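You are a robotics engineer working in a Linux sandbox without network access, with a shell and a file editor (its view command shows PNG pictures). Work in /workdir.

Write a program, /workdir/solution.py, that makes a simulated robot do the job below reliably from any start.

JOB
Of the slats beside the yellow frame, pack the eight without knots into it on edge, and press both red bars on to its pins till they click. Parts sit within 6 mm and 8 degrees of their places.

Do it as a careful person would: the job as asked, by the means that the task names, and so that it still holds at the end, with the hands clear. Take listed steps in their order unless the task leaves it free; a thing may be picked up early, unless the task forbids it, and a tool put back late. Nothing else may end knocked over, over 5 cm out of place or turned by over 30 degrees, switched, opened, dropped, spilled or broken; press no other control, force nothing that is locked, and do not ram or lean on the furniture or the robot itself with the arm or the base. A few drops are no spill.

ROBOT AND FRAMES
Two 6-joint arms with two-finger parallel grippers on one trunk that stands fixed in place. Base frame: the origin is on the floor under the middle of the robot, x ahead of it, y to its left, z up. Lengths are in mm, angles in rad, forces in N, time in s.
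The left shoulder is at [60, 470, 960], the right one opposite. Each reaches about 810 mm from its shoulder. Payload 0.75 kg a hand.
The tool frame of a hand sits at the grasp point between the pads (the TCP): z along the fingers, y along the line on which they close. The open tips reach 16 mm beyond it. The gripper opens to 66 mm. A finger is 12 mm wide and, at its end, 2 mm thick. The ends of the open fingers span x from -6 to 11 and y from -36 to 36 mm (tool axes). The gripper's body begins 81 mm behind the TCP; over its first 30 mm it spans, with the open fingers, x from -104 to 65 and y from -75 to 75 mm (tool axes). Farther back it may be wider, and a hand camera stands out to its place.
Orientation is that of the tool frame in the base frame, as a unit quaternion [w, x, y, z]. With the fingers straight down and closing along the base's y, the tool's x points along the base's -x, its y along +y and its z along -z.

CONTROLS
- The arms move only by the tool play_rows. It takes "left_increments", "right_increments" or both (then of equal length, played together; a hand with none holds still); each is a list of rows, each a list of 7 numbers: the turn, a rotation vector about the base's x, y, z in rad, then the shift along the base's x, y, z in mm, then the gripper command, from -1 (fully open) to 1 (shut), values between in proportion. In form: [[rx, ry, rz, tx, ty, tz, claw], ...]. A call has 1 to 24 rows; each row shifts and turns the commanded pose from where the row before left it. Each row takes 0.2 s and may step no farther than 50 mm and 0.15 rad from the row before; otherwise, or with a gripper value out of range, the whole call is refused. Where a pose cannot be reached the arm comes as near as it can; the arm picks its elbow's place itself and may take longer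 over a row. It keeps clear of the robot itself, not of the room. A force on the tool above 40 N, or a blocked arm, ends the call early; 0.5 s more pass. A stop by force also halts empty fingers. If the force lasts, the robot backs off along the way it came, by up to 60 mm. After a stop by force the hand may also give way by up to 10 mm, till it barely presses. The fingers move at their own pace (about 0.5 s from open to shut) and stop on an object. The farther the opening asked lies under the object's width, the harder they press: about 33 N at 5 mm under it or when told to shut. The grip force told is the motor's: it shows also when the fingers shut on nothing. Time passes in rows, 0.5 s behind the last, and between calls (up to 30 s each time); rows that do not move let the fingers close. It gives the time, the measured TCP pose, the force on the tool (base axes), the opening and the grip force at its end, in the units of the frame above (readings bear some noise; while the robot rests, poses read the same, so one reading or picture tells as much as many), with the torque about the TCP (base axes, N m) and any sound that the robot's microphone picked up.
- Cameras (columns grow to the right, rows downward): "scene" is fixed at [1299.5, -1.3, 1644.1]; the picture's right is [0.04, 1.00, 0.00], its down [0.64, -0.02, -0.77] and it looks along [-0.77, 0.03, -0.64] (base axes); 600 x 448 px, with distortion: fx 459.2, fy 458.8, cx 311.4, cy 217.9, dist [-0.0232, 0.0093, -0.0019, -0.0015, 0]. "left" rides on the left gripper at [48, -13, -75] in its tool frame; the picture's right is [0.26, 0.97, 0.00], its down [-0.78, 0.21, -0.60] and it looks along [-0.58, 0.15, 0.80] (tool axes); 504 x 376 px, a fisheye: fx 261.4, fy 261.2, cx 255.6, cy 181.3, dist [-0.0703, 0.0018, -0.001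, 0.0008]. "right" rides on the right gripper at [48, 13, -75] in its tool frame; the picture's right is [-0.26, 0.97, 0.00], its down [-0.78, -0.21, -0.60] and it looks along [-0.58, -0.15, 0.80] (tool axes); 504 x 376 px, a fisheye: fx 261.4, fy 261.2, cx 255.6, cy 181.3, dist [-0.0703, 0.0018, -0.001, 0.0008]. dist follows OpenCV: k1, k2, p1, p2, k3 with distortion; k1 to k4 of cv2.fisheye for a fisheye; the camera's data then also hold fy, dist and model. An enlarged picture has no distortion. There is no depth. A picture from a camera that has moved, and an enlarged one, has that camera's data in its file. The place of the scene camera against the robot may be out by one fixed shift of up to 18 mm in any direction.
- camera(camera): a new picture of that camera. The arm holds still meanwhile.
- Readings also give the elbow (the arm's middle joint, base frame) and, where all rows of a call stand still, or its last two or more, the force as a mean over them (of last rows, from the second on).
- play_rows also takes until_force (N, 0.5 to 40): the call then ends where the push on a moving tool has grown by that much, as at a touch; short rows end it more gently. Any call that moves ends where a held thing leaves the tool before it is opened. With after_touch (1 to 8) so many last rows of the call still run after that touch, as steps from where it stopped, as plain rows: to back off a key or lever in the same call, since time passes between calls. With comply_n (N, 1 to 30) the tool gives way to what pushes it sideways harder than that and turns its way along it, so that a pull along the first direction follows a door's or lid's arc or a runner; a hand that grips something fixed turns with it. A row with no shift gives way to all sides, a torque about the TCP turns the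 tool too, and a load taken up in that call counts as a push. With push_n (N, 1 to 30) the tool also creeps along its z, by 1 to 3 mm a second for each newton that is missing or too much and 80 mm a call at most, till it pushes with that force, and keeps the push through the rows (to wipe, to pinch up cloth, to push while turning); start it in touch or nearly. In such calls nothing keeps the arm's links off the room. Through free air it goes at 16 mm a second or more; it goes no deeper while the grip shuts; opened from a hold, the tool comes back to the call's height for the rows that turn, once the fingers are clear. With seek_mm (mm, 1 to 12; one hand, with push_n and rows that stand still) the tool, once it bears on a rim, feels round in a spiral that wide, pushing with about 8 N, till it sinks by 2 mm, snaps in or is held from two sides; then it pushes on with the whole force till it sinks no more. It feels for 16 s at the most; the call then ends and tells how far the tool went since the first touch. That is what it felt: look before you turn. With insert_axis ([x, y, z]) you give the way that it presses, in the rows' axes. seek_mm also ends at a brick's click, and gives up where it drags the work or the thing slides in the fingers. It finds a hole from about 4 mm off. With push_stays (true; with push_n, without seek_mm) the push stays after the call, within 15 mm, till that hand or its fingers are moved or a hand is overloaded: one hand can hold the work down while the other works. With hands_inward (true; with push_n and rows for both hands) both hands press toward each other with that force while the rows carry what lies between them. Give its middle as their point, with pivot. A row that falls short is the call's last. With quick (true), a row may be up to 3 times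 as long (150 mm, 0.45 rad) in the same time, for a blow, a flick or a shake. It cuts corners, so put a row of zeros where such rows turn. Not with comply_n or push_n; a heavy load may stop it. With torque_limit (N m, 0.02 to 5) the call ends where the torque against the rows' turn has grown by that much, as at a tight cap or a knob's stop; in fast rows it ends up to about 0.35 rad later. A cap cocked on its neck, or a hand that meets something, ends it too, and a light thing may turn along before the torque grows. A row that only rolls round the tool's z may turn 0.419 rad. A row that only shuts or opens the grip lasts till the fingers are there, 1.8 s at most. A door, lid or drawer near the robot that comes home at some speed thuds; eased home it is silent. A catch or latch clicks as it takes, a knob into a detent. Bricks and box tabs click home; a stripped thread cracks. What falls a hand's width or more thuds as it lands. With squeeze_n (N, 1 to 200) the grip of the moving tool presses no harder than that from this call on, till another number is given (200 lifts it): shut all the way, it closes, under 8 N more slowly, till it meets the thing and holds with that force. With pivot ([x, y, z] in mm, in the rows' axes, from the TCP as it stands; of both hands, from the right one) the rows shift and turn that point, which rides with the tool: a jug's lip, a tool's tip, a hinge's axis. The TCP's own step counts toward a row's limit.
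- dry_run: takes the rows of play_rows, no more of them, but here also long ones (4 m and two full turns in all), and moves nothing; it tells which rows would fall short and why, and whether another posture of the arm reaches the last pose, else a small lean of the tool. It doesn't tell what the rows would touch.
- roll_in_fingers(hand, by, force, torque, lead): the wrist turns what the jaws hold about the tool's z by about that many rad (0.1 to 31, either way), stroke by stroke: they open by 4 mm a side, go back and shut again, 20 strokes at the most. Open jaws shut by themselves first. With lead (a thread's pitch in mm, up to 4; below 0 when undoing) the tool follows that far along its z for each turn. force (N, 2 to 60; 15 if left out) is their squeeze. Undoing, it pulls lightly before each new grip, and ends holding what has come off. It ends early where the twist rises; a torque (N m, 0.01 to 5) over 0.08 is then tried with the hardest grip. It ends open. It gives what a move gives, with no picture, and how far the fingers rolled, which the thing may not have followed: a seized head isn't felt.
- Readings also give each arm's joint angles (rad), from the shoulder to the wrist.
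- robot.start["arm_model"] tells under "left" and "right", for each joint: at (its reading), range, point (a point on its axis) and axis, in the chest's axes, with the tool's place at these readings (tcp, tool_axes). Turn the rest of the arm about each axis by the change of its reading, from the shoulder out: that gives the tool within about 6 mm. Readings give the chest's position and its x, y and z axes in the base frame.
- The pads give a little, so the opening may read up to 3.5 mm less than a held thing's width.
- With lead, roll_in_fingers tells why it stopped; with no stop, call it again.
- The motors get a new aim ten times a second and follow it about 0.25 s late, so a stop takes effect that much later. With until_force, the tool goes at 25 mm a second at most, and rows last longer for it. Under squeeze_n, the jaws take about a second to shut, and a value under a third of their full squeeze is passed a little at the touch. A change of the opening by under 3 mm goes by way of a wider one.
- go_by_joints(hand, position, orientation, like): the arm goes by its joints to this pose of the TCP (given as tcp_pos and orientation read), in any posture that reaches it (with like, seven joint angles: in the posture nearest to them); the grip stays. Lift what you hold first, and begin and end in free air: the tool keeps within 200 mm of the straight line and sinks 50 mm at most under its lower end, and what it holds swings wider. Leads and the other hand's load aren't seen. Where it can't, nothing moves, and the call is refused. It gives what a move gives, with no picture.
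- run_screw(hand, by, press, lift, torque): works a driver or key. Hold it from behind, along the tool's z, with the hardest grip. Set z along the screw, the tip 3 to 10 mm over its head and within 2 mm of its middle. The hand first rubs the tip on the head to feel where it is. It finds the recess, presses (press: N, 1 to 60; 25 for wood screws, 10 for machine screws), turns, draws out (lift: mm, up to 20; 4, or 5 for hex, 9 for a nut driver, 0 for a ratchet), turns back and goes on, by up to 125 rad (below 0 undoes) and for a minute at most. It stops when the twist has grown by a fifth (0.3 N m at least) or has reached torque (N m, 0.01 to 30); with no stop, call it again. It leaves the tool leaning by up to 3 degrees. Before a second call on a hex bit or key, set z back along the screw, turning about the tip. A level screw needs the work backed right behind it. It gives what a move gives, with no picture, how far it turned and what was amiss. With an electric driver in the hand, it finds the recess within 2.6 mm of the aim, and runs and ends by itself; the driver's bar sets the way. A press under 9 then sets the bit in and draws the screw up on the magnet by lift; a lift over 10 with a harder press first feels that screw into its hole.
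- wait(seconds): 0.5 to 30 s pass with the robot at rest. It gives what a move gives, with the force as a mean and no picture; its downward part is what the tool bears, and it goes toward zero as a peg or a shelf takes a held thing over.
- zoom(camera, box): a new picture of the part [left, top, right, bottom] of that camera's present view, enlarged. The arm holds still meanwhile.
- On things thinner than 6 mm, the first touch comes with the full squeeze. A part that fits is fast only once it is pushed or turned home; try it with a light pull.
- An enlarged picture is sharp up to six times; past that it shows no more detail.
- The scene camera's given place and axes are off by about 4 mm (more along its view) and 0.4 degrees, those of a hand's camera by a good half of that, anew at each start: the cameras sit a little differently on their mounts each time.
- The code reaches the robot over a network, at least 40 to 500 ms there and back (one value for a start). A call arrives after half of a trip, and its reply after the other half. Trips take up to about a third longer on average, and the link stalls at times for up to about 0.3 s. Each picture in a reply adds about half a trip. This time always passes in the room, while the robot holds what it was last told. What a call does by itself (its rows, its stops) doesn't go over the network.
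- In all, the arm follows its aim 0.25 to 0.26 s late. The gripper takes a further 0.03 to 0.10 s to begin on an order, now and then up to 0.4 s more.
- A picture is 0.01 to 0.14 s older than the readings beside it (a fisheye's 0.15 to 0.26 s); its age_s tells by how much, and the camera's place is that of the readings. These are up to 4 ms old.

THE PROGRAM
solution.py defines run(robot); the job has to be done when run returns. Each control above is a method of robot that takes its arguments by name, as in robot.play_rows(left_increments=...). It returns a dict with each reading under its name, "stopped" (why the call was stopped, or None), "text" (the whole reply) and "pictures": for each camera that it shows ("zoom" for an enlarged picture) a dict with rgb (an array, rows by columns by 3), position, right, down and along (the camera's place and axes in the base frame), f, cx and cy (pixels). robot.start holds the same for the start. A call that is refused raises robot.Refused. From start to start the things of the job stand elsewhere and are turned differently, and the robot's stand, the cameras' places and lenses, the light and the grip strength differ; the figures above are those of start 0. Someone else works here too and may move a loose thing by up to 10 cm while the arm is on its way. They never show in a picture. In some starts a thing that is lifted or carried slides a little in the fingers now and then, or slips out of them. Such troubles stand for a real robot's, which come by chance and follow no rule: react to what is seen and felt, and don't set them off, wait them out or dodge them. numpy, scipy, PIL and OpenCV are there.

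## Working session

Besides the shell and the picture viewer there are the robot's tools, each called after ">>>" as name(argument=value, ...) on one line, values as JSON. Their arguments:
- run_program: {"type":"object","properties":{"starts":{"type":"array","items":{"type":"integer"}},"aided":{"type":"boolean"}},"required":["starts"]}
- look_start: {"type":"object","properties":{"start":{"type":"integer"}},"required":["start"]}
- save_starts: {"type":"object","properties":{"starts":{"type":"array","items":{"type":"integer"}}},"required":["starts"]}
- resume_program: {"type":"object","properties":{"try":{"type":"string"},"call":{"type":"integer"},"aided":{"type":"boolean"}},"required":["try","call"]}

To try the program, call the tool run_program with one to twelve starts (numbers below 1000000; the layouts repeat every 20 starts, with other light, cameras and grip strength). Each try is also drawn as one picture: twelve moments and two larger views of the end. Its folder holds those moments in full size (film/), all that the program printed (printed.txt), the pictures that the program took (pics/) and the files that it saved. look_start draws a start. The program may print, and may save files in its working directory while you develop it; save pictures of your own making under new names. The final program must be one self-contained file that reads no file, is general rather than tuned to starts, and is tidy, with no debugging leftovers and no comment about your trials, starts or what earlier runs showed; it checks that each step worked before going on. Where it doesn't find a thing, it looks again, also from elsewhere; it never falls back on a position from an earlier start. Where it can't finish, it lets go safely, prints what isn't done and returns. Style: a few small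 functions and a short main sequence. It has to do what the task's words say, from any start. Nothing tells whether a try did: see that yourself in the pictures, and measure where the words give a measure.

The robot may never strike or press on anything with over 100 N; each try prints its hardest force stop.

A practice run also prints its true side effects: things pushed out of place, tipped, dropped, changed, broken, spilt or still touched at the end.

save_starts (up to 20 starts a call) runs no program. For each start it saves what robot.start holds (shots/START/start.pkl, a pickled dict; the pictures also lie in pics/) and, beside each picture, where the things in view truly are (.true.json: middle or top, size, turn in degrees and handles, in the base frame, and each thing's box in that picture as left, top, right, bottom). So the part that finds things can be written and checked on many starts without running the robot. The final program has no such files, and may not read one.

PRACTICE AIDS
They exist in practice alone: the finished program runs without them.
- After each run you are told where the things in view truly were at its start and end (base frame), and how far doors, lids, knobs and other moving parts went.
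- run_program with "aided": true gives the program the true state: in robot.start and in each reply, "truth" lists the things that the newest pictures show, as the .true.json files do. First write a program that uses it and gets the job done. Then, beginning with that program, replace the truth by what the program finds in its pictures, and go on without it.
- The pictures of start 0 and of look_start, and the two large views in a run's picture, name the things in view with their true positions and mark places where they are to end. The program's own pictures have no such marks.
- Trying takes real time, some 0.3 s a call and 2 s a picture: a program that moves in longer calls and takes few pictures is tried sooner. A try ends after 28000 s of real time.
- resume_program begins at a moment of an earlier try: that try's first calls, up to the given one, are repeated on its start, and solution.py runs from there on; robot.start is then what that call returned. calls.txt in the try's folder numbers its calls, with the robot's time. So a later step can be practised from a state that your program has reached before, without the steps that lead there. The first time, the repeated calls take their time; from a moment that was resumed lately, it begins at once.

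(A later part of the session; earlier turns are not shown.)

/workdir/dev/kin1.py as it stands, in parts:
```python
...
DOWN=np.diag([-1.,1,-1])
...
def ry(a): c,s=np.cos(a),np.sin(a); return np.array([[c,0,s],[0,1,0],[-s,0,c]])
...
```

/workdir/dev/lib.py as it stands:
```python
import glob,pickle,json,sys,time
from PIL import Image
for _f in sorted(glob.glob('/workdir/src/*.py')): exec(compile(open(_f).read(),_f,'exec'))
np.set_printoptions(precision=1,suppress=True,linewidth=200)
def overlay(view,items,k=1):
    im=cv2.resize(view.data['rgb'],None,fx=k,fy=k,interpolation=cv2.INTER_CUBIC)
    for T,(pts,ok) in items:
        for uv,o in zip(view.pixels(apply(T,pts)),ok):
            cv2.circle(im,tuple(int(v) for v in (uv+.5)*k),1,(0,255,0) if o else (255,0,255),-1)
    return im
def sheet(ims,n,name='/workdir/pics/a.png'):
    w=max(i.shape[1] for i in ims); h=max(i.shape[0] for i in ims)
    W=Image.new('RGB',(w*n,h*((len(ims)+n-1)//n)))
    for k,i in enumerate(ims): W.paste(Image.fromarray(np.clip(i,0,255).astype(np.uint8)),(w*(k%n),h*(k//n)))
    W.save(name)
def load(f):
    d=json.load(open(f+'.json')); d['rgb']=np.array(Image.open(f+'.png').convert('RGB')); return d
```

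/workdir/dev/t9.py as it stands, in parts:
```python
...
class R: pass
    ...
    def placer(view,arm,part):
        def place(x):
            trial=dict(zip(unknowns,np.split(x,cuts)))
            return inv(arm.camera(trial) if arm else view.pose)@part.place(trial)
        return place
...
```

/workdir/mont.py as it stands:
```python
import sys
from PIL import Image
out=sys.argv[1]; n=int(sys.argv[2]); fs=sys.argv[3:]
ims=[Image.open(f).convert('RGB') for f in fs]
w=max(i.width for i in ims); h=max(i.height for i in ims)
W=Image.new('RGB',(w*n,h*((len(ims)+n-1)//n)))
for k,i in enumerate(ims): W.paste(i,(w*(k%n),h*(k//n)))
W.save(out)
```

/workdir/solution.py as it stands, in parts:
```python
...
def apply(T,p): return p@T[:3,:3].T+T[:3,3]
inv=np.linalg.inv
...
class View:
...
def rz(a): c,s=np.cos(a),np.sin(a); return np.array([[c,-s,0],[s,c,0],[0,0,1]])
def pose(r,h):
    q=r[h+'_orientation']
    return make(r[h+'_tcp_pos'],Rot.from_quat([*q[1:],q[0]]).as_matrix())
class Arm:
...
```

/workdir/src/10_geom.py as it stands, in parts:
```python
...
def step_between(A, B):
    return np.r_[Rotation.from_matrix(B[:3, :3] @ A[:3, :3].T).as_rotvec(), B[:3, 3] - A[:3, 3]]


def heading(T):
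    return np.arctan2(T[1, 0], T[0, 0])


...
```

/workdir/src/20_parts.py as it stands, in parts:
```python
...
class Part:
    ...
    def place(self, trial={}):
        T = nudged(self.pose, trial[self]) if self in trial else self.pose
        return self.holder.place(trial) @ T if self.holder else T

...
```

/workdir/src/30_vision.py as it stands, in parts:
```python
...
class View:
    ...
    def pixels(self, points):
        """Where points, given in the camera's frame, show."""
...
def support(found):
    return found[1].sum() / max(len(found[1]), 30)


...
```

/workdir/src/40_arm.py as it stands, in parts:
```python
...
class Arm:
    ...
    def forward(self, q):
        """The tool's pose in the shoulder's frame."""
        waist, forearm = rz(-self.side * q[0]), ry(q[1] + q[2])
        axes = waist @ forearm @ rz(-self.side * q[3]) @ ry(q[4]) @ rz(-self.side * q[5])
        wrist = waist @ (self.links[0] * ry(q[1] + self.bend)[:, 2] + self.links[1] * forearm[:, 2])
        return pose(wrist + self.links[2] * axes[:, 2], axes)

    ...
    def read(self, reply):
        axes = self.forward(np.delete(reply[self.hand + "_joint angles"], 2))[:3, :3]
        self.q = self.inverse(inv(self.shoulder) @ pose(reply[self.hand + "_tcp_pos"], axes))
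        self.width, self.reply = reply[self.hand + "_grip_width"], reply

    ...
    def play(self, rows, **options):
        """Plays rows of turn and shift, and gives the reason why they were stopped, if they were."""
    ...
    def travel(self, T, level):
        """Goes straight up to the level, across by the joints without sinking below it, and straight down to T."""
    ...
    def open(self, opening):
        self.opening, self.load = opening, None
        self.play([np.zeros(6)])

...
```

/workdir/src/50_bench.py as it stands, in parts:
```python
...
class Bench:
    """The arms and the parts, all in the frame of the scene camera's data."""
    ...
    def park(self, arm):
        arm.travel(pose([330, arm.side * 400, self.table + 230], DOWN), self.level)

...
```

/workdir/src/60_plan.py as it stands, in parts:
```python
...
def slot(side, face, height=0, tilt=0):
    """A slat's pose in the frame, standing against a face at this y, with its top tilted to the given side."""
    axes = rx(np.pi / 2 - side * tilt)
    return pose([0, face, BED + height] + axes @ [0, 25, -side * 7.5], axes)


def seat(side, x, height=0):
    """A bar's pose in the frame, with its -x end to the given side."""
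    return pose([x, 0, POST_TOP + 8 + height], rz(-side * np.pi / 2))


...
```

```bash
cd /workdir && cat > dev/hooks.py <<'E'


# ================================================================ dev hooks
import pickle, sys, traceback, base64, zlib
from PIL import Image
np.set_printoptions(precision=1, suppress=True, linewidth=250)
_log = open('log.txt', 'w', buffering=1)
class _D: calls = 0; clock = 0; truth = None; n = 0; bench = None; fits = None; keep = []
def L(*a): print(f'{_D.calls:4d} {_D.clock:6.1f}', *a, file=_log)
class _Proxy:
    def __init__(s, r): s._r = r; s.start = r.start; s.Refused = r.Refused
    def __getattr__(s, k):
        f = getattr(s._r, k)
        def g(**kw):
            r = f(**kw); _D.calls += 1; _D.clock = r.get('clock', _D.clock)
            if r.get('truth'): _D.truth = r['truth']
            extra = [l for l in r['text'].split('\n') if not l.startswith(('clock', 'left', 'right', 'chest'))]
            if k not in ('camera', 'zoom') and (r['stopped'] or extra): L('REPLY', k, r['stopped'], extra)
            return r
        return g
_fit = fit
def fit(sights, cov, reach):
    out = _fit(sights, cov, reach); _D.fits = (sights, out, [s[2](0 * out[0]) for s in sights], [s[2](out[0]) for s in sights]); return out
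def _name(p): return 'slat' if p.solid is SLAT else 'bar' if p.solid is BAR else 'frame'
def _st(s): return np.r_[np.degrees(s[:3]), s[3:]]
_look = Bench.look
def look(self, arms, parts, *a, **k):
    before = [p.pose for p in parts]; who = sys._getframe(1).f_code.co_name
    try: return _look(self, arms, parts, *a, **k)
    finally:
        sights, (x, C, found), pre, post = _D.fits; _D.n += 1; ims = {}
        for s, f, T in zip(sights, found, post):
            im = ims.setdefault(id(s[0]), cv2.resize(s[0].data['rgb'], None, fx=1, fy=1).copy())
            for uv, ok in zip(s[0].pixels(apply(T, f[0])), f[1]):
                u, v = np.round(uv).astype(int)
                if 0 <= v < im.shape[0] and 0 <= u < im.shape[1]: im[v, u] = (0, 255, 0) if ok else (255, 0, 255)
        W = Image.new('RGB', (sum(i.shape[1] for i in ims.values()), max(i.shape[0] for i in ims.values()))); o = 0
        for i in ims.values(): W.paste(Image.fromarray(i), (o, 0)); o += i.shape[1]
        W.save(f'look{_D.n:03d}.jpg', quality=92)
        L(f'look{_D.n:03d}', who, arms[0].hand[0] if arms else '', ' '.join(f'{support(f):.2f}/{len(f[1])}' for f in found),
          'cam', _st(step_between(inv(pre[0]), inv(post[0]))), *[f'{_name(p)}{_st(step_between(b, p.pose))}' for p, b in zip(parts, before)])
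        if who in ('pack', 'clip') and len(parts) > 1:
            rel = inv(self.frame.pose) @ parts[0].place(); want = slot(1, 0) if parts[0].solid is SLAT else seat(self.placer.side, 0)
            L('     in frame', rel[:3, 3], _st(step_between(want, rel))[:3])
            if _D.truth and any('frame' in t['name'] for t in _D.truth):
                f = [t for t in _D.truth if 'frame' in t['name']][0]; F = pose(np.array(f['centre']) - [0, 0, 40], rz(np.radians(f['yaw'] % 180 - 90)))
                near = [(apply(inv(F), t['centre']), t) for t in _D.truth if t is not f]
                L('     truth', *[f"{c}{(t.get('yaw', 0) - f['yaw']) % 180 - 90:.0f}/{t.get('tilt')}" for c, t in sorted(near, key=lambda n: n[0][1] * self.placer.side) if abs(c[1]) < 75 and abs(c[0]) < 100])
Bench.look = look
_settle = Arm.settle
def settle(self, T, *a, **k):
    c = _D.calls; _settle(self, T, *a, **k); L('  settle', self.hand[0], _D.calls - c, _st(step_between(T, self.place())))
Arm.settle = settle
_move = Arm.move
def move(self, T, *a, **k):
    _move(self, T, *a, **k)
    if sys._getframe(1).f_code.co_name != 'settle': L('  move', self.hand[0], _st(step_between(T, self.place())), 'F', np.array(self.reply[self.hand + '_contact_force']), 'w', self.width)
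Arm.move = move
_shut = Arm.shut
def shut(self, *a, **k):
    T = self.place()
    try: _shut(self, *a, **k)
    finally: L('  shut', self.hand[0], self.width, self.reply[self.hand + '_grasp_force'], _st(step_between(T, self.place())))
Arm.shut = shut
_open = Arm.open
def _opened(self, *a, **k):
    T = self.place(); _open(self, *a, **k); L('  open', self.hand[0], self.width, _st(step_between(T, self.place())))
Arm.open = _opened
class _P(pickle.Pickler):
    def persistent_id(s, o):
        for k in ('SLAT', 'BAR', 'FRAME'):
            if o is globals()[k]: return k
        if isinstance(o, _Proxy): return 'robot'
    def reducer_override(s, o):
        return NotImplemented
def _dump(b):
    def enc(o, seen):
        if isinstance(o, (Arm, Part, Bench)):
            if id(o) not in seen: seen[id(o)] = None; seen[id(o)] = (type(o).__name__, {k: enc(v, seen) for k, v in vars(o).items() if k not in ('robot', 'scene', 'reply')})
            return ('ref', id(o))
        if isinstance(o, Solid): return ('solid', [k for k in ('SLAT', 'BAR', 'FRAME') if globals()[k] is o][0])
        if isinstance(o, list): return ('list', [enc(v, seen) for v in o])
        return ('val', o)
    seen = {}; root = enc(b, seen)
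    pickle.dump((root, seen, {k: (v if k != 'rgb' else v * 0) for k, v in b.scene.data.items()}), open(f'state_{_D.calls}.pkl', 'wb'))
def _restore(blob, robot):
    root, seen, scene = pickle.loads(zlib.decompress(base64.b64decode(blob)))
    objs = {k: object.__new__(globals()[c]) for k, (c, _) in seen.items()}
    def dec(e): return objs[e[1]] if e[0] == 'ref' else globals()[e[1]] if e[0] == 'solid' else [dec(v) for v in e[1]] if e[0] == 'list' else e[1]
    for k, (_, d) in seen.items(): vars(objs[k]).update({n: dec(v) for n, v in d.items()}); objs[k].robot = robot
    b = dec(root); b.scene = View(scene); return b
def _step(name):
    f = globals()[name]
    def g(bench, *a, **k):
        _D.bench = bench
        if name in CHECKPOINTS: _dump(bench)
        L('==', name, len(bench.packed), *[x.hand for x in a if isinstance(x, Arm)])
        try: return f(bench, *a, **k)
        except Trouble as t: L('TROUBLE', name, t); raise
    globals()[name] = g
CHECKPOINTS = ('pack', 'clip')
for _n in ('pick', 'hand_over', 'pack', 'clip', 'draw_frame_near'): _step(_n)
_survey = Bench.survey
def survey(self):
    _survey(self); L('survey', len(self.slats), len(self.knotty), len(self.bars), self.frame.pose[:3, 3], round(np.degrees(heading(self.frame.pose)), 1))
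Bench.survey = survey
_run = run
def run(robot):
    try: (main if 'main' in globals() else _run)(_Proxy(robot))
    except Exception: L(traceback.format_exc()); print(traceback.format_exc()[-300:])
E
cat > build.sh <<'E'
#!/bin/bash
# build.sh final | dev [extra.py [state.pkl]]
cd /workdir
cat src/*.py > solution.py
[ "$1" = final ] && exit
cat dev/hooks.py >> solution.py
[ -n "$3" ] && python -c "import zlib,base64;print('STATE=',base64.b64encode(zlib.compress(open('$3','rb').read())))" >> solution.py
[ -n "$2" ] && cat "$2" >> solution.py
python -m py_compile solution.py
E
chmod +x build.sh
cat > /tmp/x.py <<'E'
_pack2=pack
def pack(bench,slat):
    if len(bench.packed)>=3: raise SystemError('enough')
    _pack2(bench,slat)
E
./build.sh dev /tmp/x.py
```

```text
(no output)
```

>>> run_program(starts=[1,13], aided=true)

```text
start 1: the program ran to its end; ended at 347 s after 178 calls; force stops 0; side effects: clean is still touched; clean does not stay where it was left; picture: runs/007_start1/film.png
truly, at the start (base frame, mm): pack frame middle [460.0, 77.0, 840.0], turned -89.0 degrees; clean short slat middle [444.0, 223.0, 807.0], turned 6.0 degrees; clean short slat middle [437.0, 313.0, 807.0], turned 2.0 degrees; clean short slat middle [426.0, 474.0, 807.0], turned 1.0 degrees; clean short slat middle [434.0, 541.0, 807.0], turned 0.0 degrees; clean short slat middle [424.0, -49.0, 807.0], turned -2.0 degrees; clean short slat middle [416.0, -207.0, 807.0], turned 6.0 degrees; clean short slat middle [402.0, -292.0, 807.0], turned -3.0 degrees; clean short slat middle [382.0, -387.0, 807.0], turned 5.0 degrees; keeper bar middle [453.0, 623.0, 808.0], turned 171.0 degrees; keeper bar middle [365.0, -473.0, 808.0], turned -163.0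 degrees; knotty short slat middle [403.0, -130.0, 807.0], turned 1.0 degrees; meter on key middle [578.0, -170.0, 825.0], slid to -0.0 (shut 0.0, open 2.0); rubber stamp middle [580.0, -260.0, 839.0], turned -82.0 degrees; moisture meter middle [610.0, -170.0, 813.0], turned -90.0 degrees; knotty short slat middle [403.0, 392.0, 807.0], turned 0.0 degrees
truly, at the end (base frame, mm): pack frame middle [460.0, 77.0, 840.0], turned -89.0 degrees; clean short slat middle [463.0, 22.0, 841.0], turned 1.0 degrees; clean short slat middle [437.0, 313.0, 807.0], turned 2.0 degrees; clean short slat middle [426.0, 474.0, 807.0], turned 1.0 degrees; clean short slat middle [434.0, 541.0, 807.0], turned 0.0 degrees; clean short slat middle [461.0, 46.0, 857.0], turned -179.0 degrees; clean short slat middle [416.0, -207.0, 807.0], turned 6.0 degrees; clean short slat middle [402.0, -292.0, 807.0], turned -3.0 degrees; clean short slat middle [382.0, -387.0, 807.0], turned 5.0 degrees; keeper bar middle [453.0, 623.0, 808.0], turned 171.0 degrees; keeper bar middle [365.0, -473.0, 808.0], turned -163.0 degrees; knotty short slat middle [403.0, -130.0, 807.0], turned 1.0 degrees; meter on key middle [578.0, -170.0, 825.0], slid to -0.0 (shut 0.0, open 2.0); moisture meter middle [610.0, -170.0, 813.0], turned -90.0 degrees; rubber stamp middle [580.0, -260.0, 839.0], turned -82.0 degrees; sanding block middle [600.0, -485.0, 815.0], turned -6.0 degrees
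truly, parts that move: meter on key slides from 0 (shut) to 2 (open) mm: -0 at the start, -0 to -0 on the way, -0 at the end
a part is not where it was expected

start 13: the program ran to its end; ended at 574 s after 275 calls; force stops 0; side effects: none; picture: runs/007_start13/film.png
truly, at the start (base frame, mm): pack frame middle [543.0, 0.0, 840.0], turned -89.0 degrees; clean short slat middle [486.0, 124.0, 807.0], turned -1.0 degrees; clean short slat middle [521.0, 211.0, 807.0], turned 5.0 degrees; clean short slat middle [497.0, 375.0, 807.0], turned -3.0 degrees; clean short slat middle [490.0, 461.0, 807.0], turned 1.0 degrees; clean short slat middle [496.0, -144.0, 807.0], turned -8.0 degrees; clean short slat middle [520.0, -314.0, 807.0], turned -1.0 degrees; clean short slat middle [507.0, -389.0, 807.0], turned -4.0 degrees; clean short slat middle [516.0, -480.0, 807.0], turned -2.0 degrees; keeper bar middle [461.0, 572.0, 808.0], turned 21.0 degrees; keeper bar middle [499.0, -558.0, 808.0], turned 164.0 degrees; knotty short slat middle [503.0, -230.0, 807.0], turned 1.0 degrees; meter on key middle [678.0, -270.0, 825.0], slid to -0.0 (shut 0.0, open 2.0); rubber stamp middle [680.0, -360.0, 839.0], turned -82.0 degrees; moisture meter middle [710.0, -270.0, 813.0], turned -90.0 degrees; ink pad middle [720.0, -470.0, 808.0], turned -90.0 degrees
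truly, at the end (base frame, mm): pack frame middle [495.0, -87.0, 840.0], turned -91.0 degrees; clean short slat middle [495.0, -62.0, 841.0], turned 179.0 degrees; clean short slat middle [521.0, 211.0, 807.0], turned 5.0 degrees; clean short slat middle [497.0, 375.0, 807.0], turned -3.0 degrees; clean short slat middle [490.0, 461.0, 807.0], turned 1.0 degrees; clean short slat middle [496.0, -32.0, 841.0], turned -1.0 degrees; clean short slat middle [497.0, -47.0, 841.0], turned -1.0 degrees; clean short slat middle [507.0, -389.0, 807.0], turned -4.0 degrees; clean short slat middle [516.0, -480.0, 807.0], turned -2.0 degrees; keeper bar middle [461.0, 572.0, 808.0], turned 21.0 degrees; keeper bar middle [499.0, -558.0, 808.0], turned 164.0 degrees; knotty short slat middle [503.0, 292.0, 807.0], turned 0.0 degrees; knotty short slat middle [503.0, -230.0, 807.0], turned 1.0 degrees; rubber stamp middle [680.0, -360.0, 839.0], turned -82.0 degrees; meter on key middle [678.0, -270.0, 825.0], slid to -0.0 (shut 0.0, open 2.0); ink pad middle [720.0, -470.0, 808.0], turned -90.0 degrees
truly, parts that move: meter on key slides from 0 (shut) to 2 (open) mm: -0 at the start, -0 to -0 on the way, -0 at the end
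ambda slat: abs(slat.pose[1, 3] - middle)))
    ~~~~^^^^^^^^^^^^^^^^^^^^^^^^^^^^^^^^^^^^^^^^^^^^^^^^^^^^^^^^^^^^^^^^^^^^^^^^^
  File "solution.py", line 996, in pack
    if len(bench.packed)>=3: raise SystemError('enough')
                             ^^^^^^^^^^^^^^^^^^^^^^^^^^^
SystemError: enough
```

```bash
cd /workdir && cat runs/007_start1/log.txt | cut -c1-230 | sed 's/  */ /g'
```

```text
 13 13.1 survey 8 2 2 [455.3 89. 804.7] 1.1
 16 40.7 look001 calibrate l 0.92/444 0.90/543 cam [ -3.4 -2.6 0.2 -11. 5.5 3.2] frame[ 0.1 0. -0. 0.1 0. 0.1]
 19 47.0 look002 calibrate l 0.88/570 0.91/537 cam [-0.6 -0. -0.1 -2.6 -1.3 -1. ] frame[ 0. 0. -0. 0. 0. 0.]
 22 52.5 look003 calibrate l 0.89/528 0.91/537 cam [ 0.1 -0.1 0.1 -0.3 0. -2.3] frame[-0. -0. -0. 0.1 -0. 0.1]
 28 70.0 look004 calibrate r 0.87/469 0.92/537 cam [ 0.4 -0.3 1. -5.5 11.6 7.4] frame[ 0. -0. 0. -0. -0. -0.]
 31 76.5 look005 calibrate r 0.91/599 0.92/537 cam [-0.1 -0.3 -0.2 -1. -1.7 -0.2] frame[ 0. 0. 0. -0. 0. -0.1]
 34 82.1 look006 calibrate r 0.91/516 0.91/522 cam [-0.2 0. 0.1 0.2 1.3 -0.3] frame[ 0. -0. -0. 0. -0. 0.1]
 36 93.7 == pack 0
 36 93.7 == pick 0 left
 40 103.1 look007 pick l 0.98/85 0.82/148 cam [ 0.1 0.1 0.1 -0.6 1.6 -1.3] slat[-0. -0.1 -0. 0.2 -0.4 0.1]
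 41 106.1 settle l 1 [-0. -0. -0.2 0. 0.7 1.3]
 43 106.1 look008 pick l 0.98/83 0.86/131 cam [ 0.1 0.1 0.2 -0.7 1.3 -0.5] slat[-0. -0. -0.1 0. 0.1 0.1]
 46 109.5 settle l 3 [-0.1 -0. -0.2 0.6 0.8 0.5]
 47 111.3 move l [ 0.2 0.2 0.3 -1.1 0.2 -0.9] F [ 0.7 -1.1 3.4] w 58.6
 48 113.0 shut l 49.2 33.3 [-0.1 -0.1 -0. 0.2 -0.2 -0.4]
 49 114.8 move l [ 0.1 -0.1 0. -0.4 -0.1 0.1] F [ 0.4 -0.5 -6. ] w 49.2
 49 114.8 == hand_over 0 left right
 58 139.2 look009 hand_over r 0.86/140 0.95/79 0.97/149 cam [ 1. 1. 0.8 4.5 -3.6 5. ] slat[ 0.8 -0.8 0.5 1.2 0. 0.6]
 59 142.9 settle r 1 [ 0.2 0.2 -0.2 0.8 0.4 -0.7]
 61 142.9 look010 hand_over r 0.91/85 0.94/137 cam [ 0.4 -0.1 -0.2 -0.2 -0.8 0.7] slat[ 0.2 0.1 -0. 0.1 0. 0.3]
 67 150.2 settle r 6 [ 0.4 -0.3 0.6 0.8 3.3 0.9]
 68 151.9 shut r 49.1 33.2 [-0.1 0. -0. -0.5 -0.7 0.3]
 69 153.1 open l 65.1 [ 0.2 0.4 0. -2.1 -0.7 -4.6]
 70 155.9 move l [-0. 0. 0.1 -0.1 0.3 0.3] F [ 1. -1.6 -3.9] w 65.1
 71 160.5 == draw_frame_near 0
 71 160.5 == hand_over 0 right left
 79 185.3 look011 hand_over l 0.94/122 0.89/87 0.99/133 cam [ 0.7 -4.8 -0.5 -3.9 5.3 -13.1] slat[ 0.2 -4.8 0.1 -7.5 0.1 2.7]
 81 191.0 settle l 2 [-0. -0.2 -0.2 -0.2 -1.2 -0.1]
 83 191.0 look012 hand_over l 0.90/127 0.98/131 cam [-0.4 0. -0.1 -0. 1.2 -1.8] slat[-0.2 -0.1 -0.1 -0.3 0.3 0.1]
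 85 194.2 settle l 2 [ 0.1 0.1 -0.1 -0.2 -0.5 -0.4]
 86 195.4 shut l 14.0 33.2 [ 0. -0. -0. -0.1 0.1 0.1]
 87 196.4 open r 64.9 [ 0.1 0.6 -0.2 -0.6 -1.2 -2.8]
 88 199.2 move r [-0.2 -0.7 0.7 0.7 -1.1 -2.1] F [ 7.5 5.1 -3.1] w 64.9
 95 219.7 look013 pack l 0.88/129 0.98/120 0.49/465 0.88/477 cam [-0.1 -0.2 -0.3 0.3 -0.9 0.1] slat[ 0.1 0.3 -0.1 0.9 -0. -0.2] frame[-0. 0. 0. -0.1 -0. -0.1]
 95 219.7 in frame [ -1.4 -46.7 107.6] [-3. 0.2 -0.3]
 95 219.7 truth [ -0.8 -47. 108. ]0/93
 101 227.4 settle l 6 [ 0.5 0.4 -0. -1.1 1.9 -6.2]
 103 227.4 look014 pack l 0.88/127 0.98/119 0.54/433 0.88/465 cam [ 0. -0. -0.1 -0.4 -0.3 0.1] slat[ 0. 0. -0. 0.4 0. -0. ] frame[-0. 0. -0. -0.1 0. -0.1]
 103 227.4 in frame [ -0.3 -44.1 90.5] [-2.9 0.3 0.1]
 103 227.4 truth [ -0.8 -44. 90. ]1/93
 109 234.6 settle l 6 [ 0.2 -0.1 -0.2 0.1 1.3 -1.5]
 110 237.6 move l [ 0.3 0.2 0. -1.7 0.5 -2.7] F [ 1.4 -1.7 1.5] w 14.0
 112 237.6 look015 pack l 0.84/128 0.92/86 0.59/389 0.91/419 cam [0. 0. 0. 0.5 0.1 0. ] slat[-0. -0. -0. -0.4 0. -0.1] frame[ 0. 0. 0. -0. 0.1 0. ]
 112 237.6 in frame [ -2.4 -44.9 41.8] [-3. 0.2 -0. ]
 112 237.6 truth [ -1.8 -45. 42. ]0/93
 118 244.6 settle l 6 [ 0.3 -0.1 -0.3 -0.8 -0.8 -0.5]
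 119 245.9 move l [ 0.9 -0.2 -0.1 1.1 1.9 -0.7] F [-8.4 12.3 2.1] w 14.0
 120 246.9 open l 23.9 [-0.8 0.4 -0. -1.1 -2.4 -0.4]
 121 249.1 move l [-0.3 -0.5 0.1 0. -1.7 5.6] F [ 0.2 0.2 -4. ] w 23.9
 122 251.0 open l 66.0 [-0.1 0.2 0. -0.1 -0.5 0.8]
 124 251.0 look016 pack l 0.94/134 0.97/106 0.82/462 0.94/452 cam [-0.1 -0. -0.1 -0.7 -0.3 -0.2] slat[ 0.2 -0.1 0. 1. -0.2 0.2] frame[-0. 0. -0. -0. -0. -0.]
 124 251.0 in frame [ 1. -54.7 40.2] [ 0.2 -0.1 0. ]
 124 251.0 truth [ 2. -55. 41.]0/90
 126 261.9 == pack 1
 126 261.9 == pick 1 right
 130 272.3 look017 pick r 0.97/68 0.98/164 cam [ 0.4 0.4 -0. -0.5 1.2 2.7] slat[ 0. -0.1 0.1 -0.1 0.2 -0.6]
 132 276.4 settle r 2 [-0.3 0.1 0.5 -0.2 0.2 0.3]
 134 276.4 look018 pick r 0.97/66 0.99/156 cam [ 0. -0. -0.1 0.6 -0.6 0.5] slat[ 0. -0. 0. -0.4 0.1 -0.3]
 135 277.8 settle r 1 [ 0.1 -0.2 0. 0.7 1.1 -0. ]
 136 279.6 move r [ 0.2 -0.2 -0.1 0.5 0.3 -0.8] F [1.2 1.8 3. ] w 59.1
 137 281.3 shut r 49.1 32.9 [-0.1 0.1 0. -0.1 -0.1 -0.4]
 138 283.1 move r [ 0. 0.1 0. -0.4 -1.2 -1.4] F [-0.5 1.3 -5.5] w 49.1
 138 283.1 == hand_over 1 right left
 143 292.4 look019 hand_over l 0.96/125 0.97/65 0.98/126 cam [-0.2 -3.6 0.1 -0.6 0.4 -7.9] slat[-0. -3.1 -0.1 -0.2 0.1 1.5]
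 144 296.1 settle l 1 [ 0.3 -0.5 -0.3 -0.4 0. -1. ]
 146 296.1 look020 hand_over l 0.74/171 0.98/127 cam [-0.2 0. 0. 0. 0.3 -1.1] slat[-0. 0. 0. -0. 0. 0.4]
 152 303.4 settle l 6 [ 0.3 -0.4 -0. 0.7 0.6 -1.6]
 153 304.6 shut l 14.0 32.9 [ 0.1 -0. -0.2 -0.5 -0. -0.3]
 154 305.6 open r 65.1 [-0.1 0.1 0.2 0.2 -0.7 -3.1]
 155 308.4 move r [-0.6 -0.4 0.3 0.6 -1.2 -3. ] F [ 0.2 1. -5.1] w 65.1
 161 328.7 look021 pack l 0.90/133 0.98/125 0.63/368 0.88/415 cam [-0.1 -0.4 -3.2 2.3 1.6 0. ] slat[ 0.2 3.2 -0.3 2.7 -0.2 2.9] frame[-0. 0. 0. 0. -0.1 -0. ]
 161 328.7 in frame [ 3.6 -31. 108.6] [-3.2 -2.8 0.5]
 161 328.7 truth [ 2. -55. 41.]0/90 [ 3.5 -31.1 108. ]1/93
 167 336.9 settle l 6 [-0. 0.4 -0.1 -0.8 -0.5 -3. ]
 169 336.9 look022 pack l 0.89/133 0.98/125 0.54/335 0.87/404 cam [-0. 0. -0. 0.2 0.2 -0.1] slat[ 0. 0. 0. -0.2 0. 0.1] frame[-0. 0. -0. -0.1 0. -0. ]
 169 336.9 in frame [ -1.3 -31.5 92.3] [-3.3 0.3 -0.2]
 169 336.9 truth [ 2. -55. 41.]0/90 [ -0.6 -32. 92. ]0/94
 175 344.4 settle l 6 [-0.1 -0.1 -0.2 -0.3 -0.8 -0.6]
 176 347.0 move l [-0.2 -0.1 -0.1 0.3 0.2 1.1] F [ 0.3 -0.6 2. ] w 14.0
 178 347.0 look023 pack l 0.89/133 0.95/62 0.39/253 0.91/383 cam [ 0. 0.1 -0.2 0.1 -0.2 -0.1] slat[0. 0. 0. 0. 0. 0.] frame[0. 0. 0. 0. 0. 0.]
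 178 347.0 in frame [ 0.3 -31. 56.9] [-3.7 -0.1 -0.1]
 178 347.0 truth [ 2. -55. 41.]0/90 [ 0.5 -31. 57. ]0/94
 178 347.0 TROUBLE pack a part is not where it was expected
```

```bash
cd /workdir && python mont.py pics/a.png 1 runs/007_start1/look{011,022,023}.jpg; grep -E "look|settle|in frame|truth|==|REPLY" runs/007_start13/log.txt | grep -v calibr | cut -c1-170 | sed 's/  */ /g' | awk '/hand_over|pack|draw|in frame|truth/ || /settle/ && $5>3' | cut -d' ' -f4- | head -70
```

```text
== pack 0
== hand_over 0 right left
look009 hand_over l 0.96/106 0.96/83 0.98/50 cam [ 0.5 0.5 -0. 2.8 -1.5 6.2] slat[ 0.1 -0.7 0.2 -0. -0.1 0.5]
look010 hand_over l 0.94/85 0.92/49 cam [0.2 0.4 0. 1. 0.3 1.3] slat[ 0.1 -0.3 0. 0. -0. 0.5]
settle l 6 [ 0.4 0.4 0.3 1.5 2.1 -4.1]
== draw_frame_near 0
look011 draw_frame_near r 0.84/507 0.92/519 cam [ 0.4 -0.4 0.1 -0.1 0.8 2. ] frame[-0. 0. -0. -0. 0. 0.]
== hand_over 0 left right
look012 hand_over r 0.80/173 0.93/74 0.85/117 cam [-0.8 0.1 -0.6 -0.1 1.3 -6.7] slat[-0.5 -0.1 -0.3 2.6 0. -1.9]
look013 hand_over r 0.71/126 0.91/86 cam [ 0.4 0.1 -0.1 -0.5 -0.3 1.9] slat[ 0.1 -0.1 0. -0.3 -0. 0.4]
look014 pack r 0.85/135 0.98/131 0.65/423 0.94/508 cam [ 0.2 -0.5 0.3 0.5 2.3 0.5] slat[ 0.1 -0.3 -0.4 -2.4 -0.1 0.8] frame[ 0.1 0. 0. -0.2 0.2 -0.1
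in frame [ -2.6 46.5 108.2] [3.3 0.5 0. ]
truth [ -2.8 47. 108. ]0/93
settle r 6 [-0.1 -0.1 0.3 0.1 -0.7 -0. ]
look015 pack r 0.84/135 1.00/130 0.61/475 0.96/490 cam [-0.1 -0. -0.1 -0.7 -0.8 -0.3] slat[ 0.1 0. 0. 1.1 0. -0.2] frame[ 0. -0. -0. 0. 0.1 -0.1
in frame [ 1. 45.2 96.8] [ 3.4 -0.1 0.3]
truth [ 0.2 46. 96. ]1/93
settle r 6 [-0.4 -0.2 -0.1 -0.1 -0.6 -1.3]
look016 pack r 0.79/136 0.93/118 0.64/419 0.94/392 cam [-0. -0. 0.2 -0.1 0.4 -0.1] slat[ 0. -0.2 0. -0.5 -0. 0.2] frame[ 0. 0. -0. -0. 0. -0.]
in frame [ 1. 46. 44.6] [ 3.1 -0.1 0.2]
truth [ 1.2 46. 45. ]1/93
settle r 4 [-0. 0.1 0.2 0.3 0.6 -0.2]
look017 pack r 0.78/144 0.75/128 0.82/462 0.94/403 cam [-0.1 0.1 -0. -0.2 -0.1 -0.3] slat[ 0.1 0. -0.1 0. -0. 0.2] frame[ 0. -0. 0. -0. 0. -0.]
in frame [ 0. 54.5 40.2] [ 0.1 0. -0.1]
truth [ 0. 55. 41.]0/90
== pack 1
== hand_over 1 right left
look020 hand_over l 0.92/141 0.88/84 0.87/76 cam [ 0.2 -0.3 -0.2 1.1 0.1 1.7] slat[ 0.1 0.1 -0.1 0.4 -0.3 -1. ]
look021 hand_over l 0.91/88 0.86/74 cam [ 0.2 0.2 -0. 1. 0.4 1.7] slat[ 0.1 -0.2 -0. 0.1 -0. 0.5]
settle l 4 [ 0.2 0.1 -0.1 0.1 0.2 0.1]
== hand_over 1 left right
look022 hand_over r 0.89/128 0.86/79 0.79/115 cam [-1.1 -0. -0.1 -2.3 2.3 -0.7] slat[-0.5 0.2 -0.2 -0.4 -0. -0.3]
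look023 hand_over r 0.87/127 0.93/73 cam [ 0.1 0.1 -0.1 -0.2 0.7 0.8] slat[ 0. -0. -0. -0.1 -0. 0.3]
settle r 6 [-0.4 0.2 0.2 -1. -1.4 -2. ]
look024 pack r 0.76/134 0.96/136 0.67/381 0.97/377 cam [ 0.3 0.3 0.1 -0.8 1.7 0.7] slat[-0.4 -0.1 0.1 -0.4 -0.1 1.7] frame[ 0. 0. 0. -0. 0. 0.]
in frame [ -1.8 32.4 108.3] [ 2.9 0.4 -0. ]
truth [ 0. 55. 41.]0/90 [ -1.6 33. 109. ]0/93
settle r 6 [-0.3 -0.2 0.1 -0.4 -0.9 -0.7]
look025 pack r 0.86/134 0.95/134 0.67/349 0.97/377 cam [-0.1 -0. -0.3 0.4 -0.4 -0.3] slat[ 0.1 0.3 0. 0.3 0. -0.3] frame[ 0. 0. -0. 0.1 -0. -0. 
in frame [-0.3 29.9 95.5] [ 3.2 -0.5 0.1]
truth [ 0. 55. 41.]0/90 [-0.5 30. 95. ]1/93
settle r 6 [ 0.1 0.3 -0.3 -0.6 0.5 -0.4]
look026 pack r 0.90/134 0.74/129 0.59/277 0.95/386 cam [ 0.1 -0.1 -0.2 0.6 -0.3 0.3] slat[-0. 0.2 -0.1 -0. -0. -0.3] frame[ 0. -0. -0. 0. -0. 0.]
in frame [-0.7 32. 57.5] [3.4 0. 0.2]
truth [ 0. 55. 41.]0/90 [-0.6 32. 57. ]1/93
look027 pack r 0.95/85 0.97/141 0.78/348 0.95/395 cam [-1.6 -0.2 -0. -1.4 0. -6.4] slat[ 1.7 -0. 0.2 1.4 -1. 0.3] frame[0. 0. 0. 0. 0. 0.]
in frame [ 1.4 38.5 40.3] [ 1.7 -0. 0.2]
truth [ 0. 55. 41.]0/90 [ 1.3 39. 41. ]1/90
== pack 2
== hand_over 2 left right
look030 hand_over r 0.82/126 0.91/69 0.71/110 cam [-0. -0.4 0.4 6. -0.9 -0. ] slat[-0. 0.3 0.2 6.3 -0. 0.4]
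look031 hand_over r 0.87/127 0.58/77 cam [ 0. 0. 0.1 0.4 -0.9 -0.4] slat[-0. -0. 0. 0. 0. 0.2]
settle r 6 [-0.8 -0.4 0.1 -0.4 -0.4 -1.1]
look032 pack r 0.83/133 0.97/137 0.66/370 0.97/373 cam [0.1 0.6 0.6 0.2 1.9 0.2] slat[-0.3 -0.6 0.5 -2. -0.1 1. ] frame[ 0. 0. 0. -0.1 0. -0. ]
in frame [ -1.1 17. 110.7] [ 3.3 0.3 -0.5]
truth [ 0. 55. 41.]0/90 [ 1.3 39. 41. ]1/90 [ -1.3 17. 111. ]0/93
look033 pack r 0.83/132 0.94/135 0.62/317 0.97/372 cam [-0.1 0.1 -0. -0.8 -1.2 -0.3] slat[ 0.1 0. 0.1 1.3 0.1 -0.7] frame[ 0. -0. 0. 0.1 -0. -0. 
in frame [ 0.8 15.9 97.2] [ 3.4 -0. 0. ]
truth [ 0. 55. 41.]0/90 [ 1.3 39. 41. ]1/90 [ 0.7 16. 97. ]0/93
look034 pack r 0.88/131 0.95/131 0.59/233 0.95/381 cam [ 0.2 -0.1 -0.5 1.3 -0.5 0.4] slat[-0.1 0.5 -0.1 -0. -0. -0.4] frame[-0. -0. -0. 0. 0. 0.]
in frame [ 0.2 16.6 58. ] [ 3.2 -0.7 0. ]
truth [ 0. 55. 41.]0/90 [ 1.3 39. 41. ]1/90 [-0.3 17. 58. ]0/93
look035 pack r 0.98/124 0.99/128 0.77/341 0.94/332 cam [ 1. 0. -0. 0.1 -1.1 3.8] slat[-1. -0. -0.1 -0. 0.8 0.6] frame[-0. 0. 0. 0. -0. -0.]
in frame [-0. 25.3 40.6] [-1. -0. -0.1]
truth [ 0. 55. 41.]0/90 [ 1.3 40. 41. ]0/90 [-0.4 25. 41. ]0/90
```

View /workdir/pics/a.png

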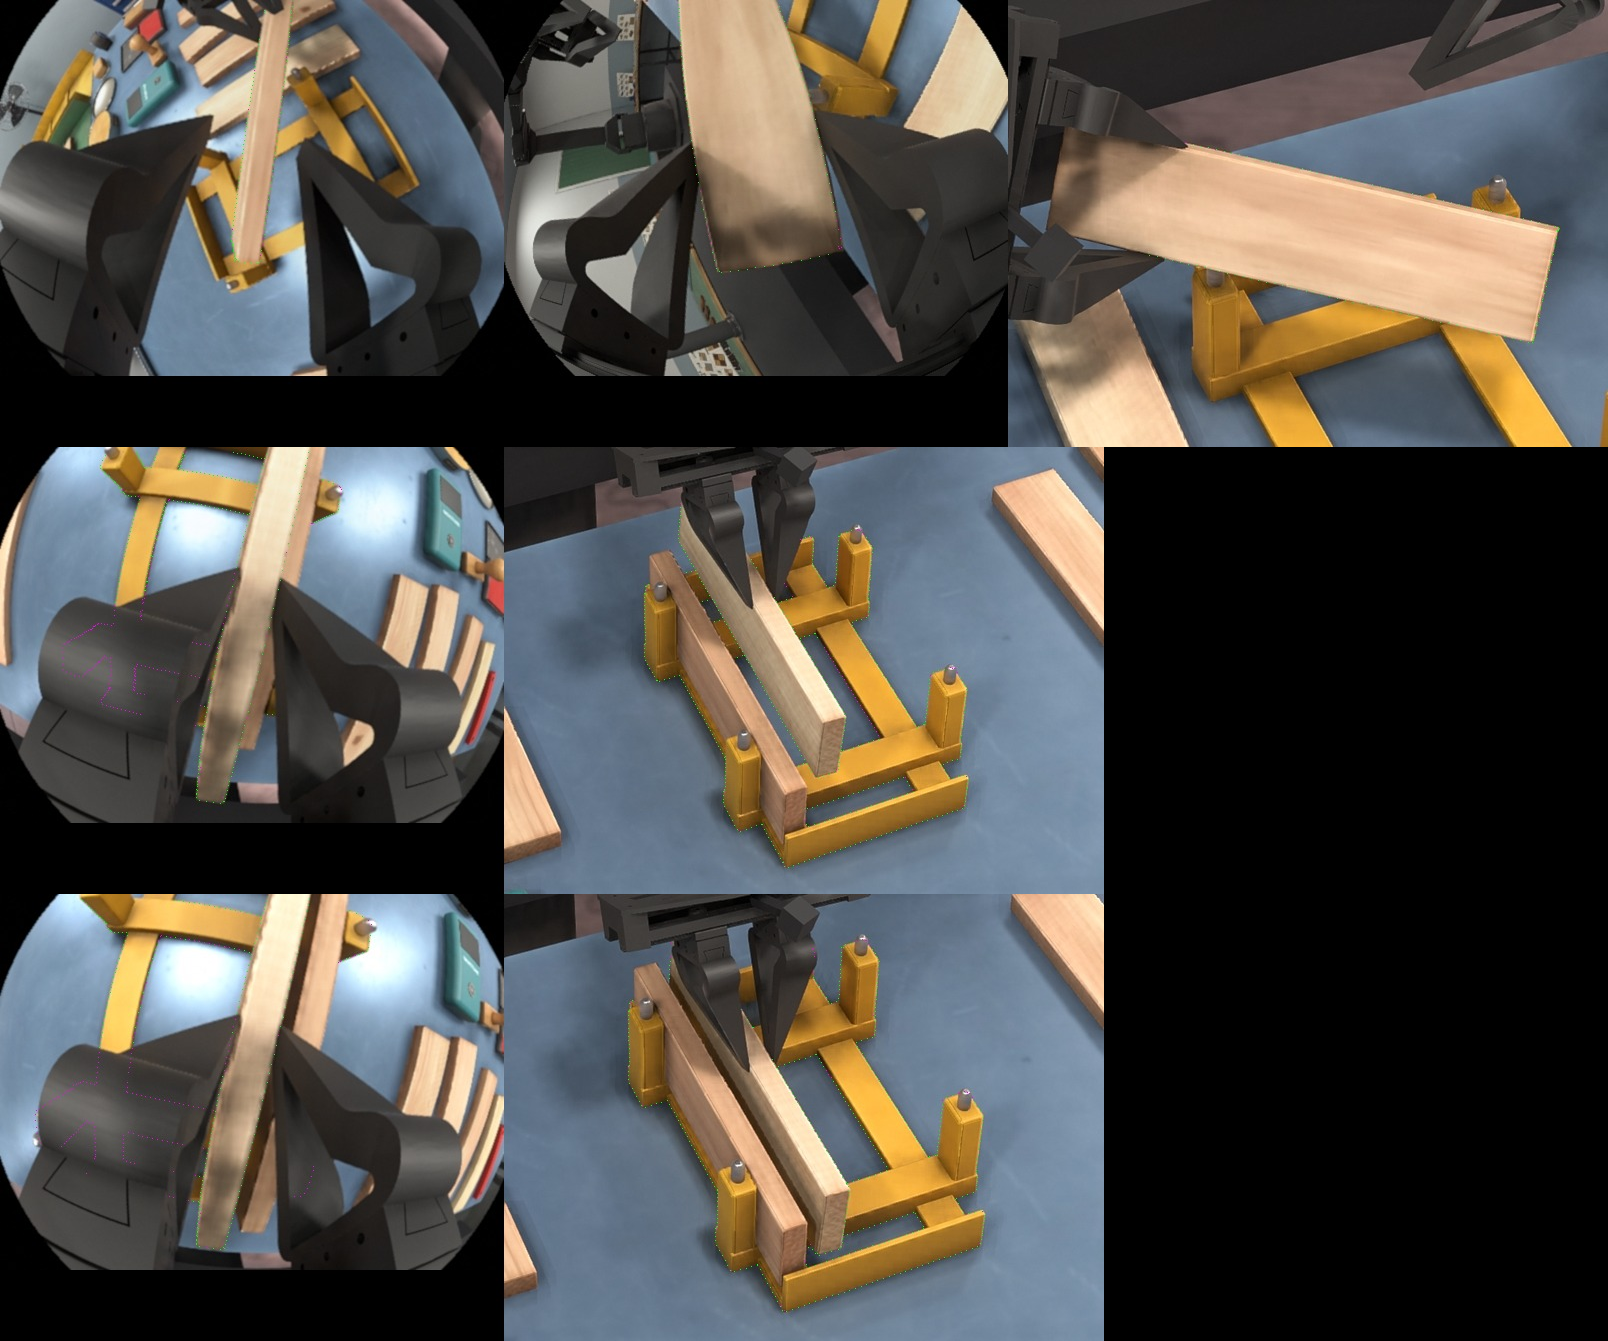

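```bash
cd /workdir && cat > /tmp/x.py <<'E'
def main(robot):
    b=Bench(robot); out={}
    for a in b.arms:
        T=pose([470,a.side*90,960],ry(-.35)@rz(np.pi)@DOWN)
        a.travel(T,900); q0=a.q.copy(); base=a.aim.copy(); rec=[]
        seq=[*np.arange(0,.02,.002),*np.arange(.02,-.03,-.002),*np.arange(-.03,.021,.002),-.025,.015,-.015,.018,-.018,.02,-.02,.02,.021,.022,.023,.026,.029]
        for d in seq:
            aim=base+d*np.array([.4,1,-.7,.5,.5,.6])
            a.play([step_between(a.forward(a.aim),a.forward(aim)),np.zeros(6)]); a.aim=aim; q1=a.q.copy()
            if len(rec)%5==0 or len(rec)>58: a.play([np.zeros(6)]*4)
            rec.append((aim,q1,a.q.copy(),np.array(a.reply[a.hand+'_contact_force'])))
        out[a.hand]=rec; b.park(a)
    pickle.dump(out,open('fr.pkl','wb'))
E
./build.sh dev /tmp/x.py
```

```text
(no output)
```

>>> run_program(starts=[1], aided=true)

```text
start 1: the program ran to its end; ended at 263 s after 212 calls; force stops 0; side effects: none; picture: runs/008_start1/film.png
truly, at the start (base frame, mm): pack frame middle [460.0, 77.0, 840.0], turned -89.0 degrees; clean short slat middle [444.0, 223.0, 807.0], turned 6.0 degrees; clean short slat middle [437.0, 313.0, 807.0], turned 2.0 degrees; clean short slat middle [426.0, 474.0, 807.0], turned 1.0 degrees; clean short slat middle [434.0, 541.0, 807.0], turned 0.0 degrees; clean short slat middle [424.0, -49.0, 807.0], turned -2.0 degrees; clean short slat middle [416.0, -207.0, 807.0], turned 6.0 degrees; clean short slat middle [402.0, -292.0, 807.0], turned -3.0 degrees; clean short slat middle [382.0, -387.0, 807.0], turned 5.0 degrees; keeper bar middle [453.0, 623.0, 808.0], turned 171.0 degrees; keeper bar middle [365.0, -473.0, 808.0], turned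 -163.0 degrees; knotty short slat middle [403.0, -130.0, 807.0], turned 1.0 degrees; meter on key middle [578.0, -170.0, 825.0], slid to -0.0 (shut 0.0, open 2.0); rubber stamp middle [580.0, -260.0, 839.0], turned -82.0 degrees; moisture meter middle [610.0, -170.0, 813.0], turned -90.0 degrees; knotty short slat middle [403.0, 392.0, 807.0], turned 0.0 degrees
truly, at the end (base frame, mm): pack frame middle [460.0, 77.0, 840.0], turned -89.0 degrees; clean short slat middle [444.0, 223.0, 807.0], turned 6.0 degrees; clean short slat middle [437.0, 313.0, 807.0], turned 2.0 degrees; clean short slat middle [426.0, 474.0, 807.0], turned 1.0 degrees; clean short slat middle [434.0, 541.0, 807.0], turned 0.0 degrees; clean short slat middle [424.0, -49.0, 807.0], turned -2.0 degrees; clean short slat middle [416.0, -207.0, 807.0], turned 6.0 degrees; clean short slat middle [402.0, -292.0, 807.0], turned -3.0 degrees; clean short slat middle [382.0, -387.0, 807.0], turned 5.0 degrees; keeper bar middle [453.0, 623.0, 808.0], turned 171.0 degrees; keeper bar middle [365.0, -473.0, 808.0], turned -163.0 degrees; knotty short slat middle [403.0, 392.0, 807.0], turned 0.0 degrees; rubber stamp middle [580.0, -260.0, 839.0], turned -82.0 degrees; ink pad middle [620.0, -370.0, 808.0], turned -90.0 degrees; sanding block middle [600.0, -485.0, 815.0], turned -6.0 degrees; knotty short slat middle [403.0, -130.0, 807.0], turned 1.0 degrees
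truly, parts that move: meter on key slides from 0 (shut) to 2 (open) mm: -0 at the start, -0 to -0 on the way, -0 at the end
```

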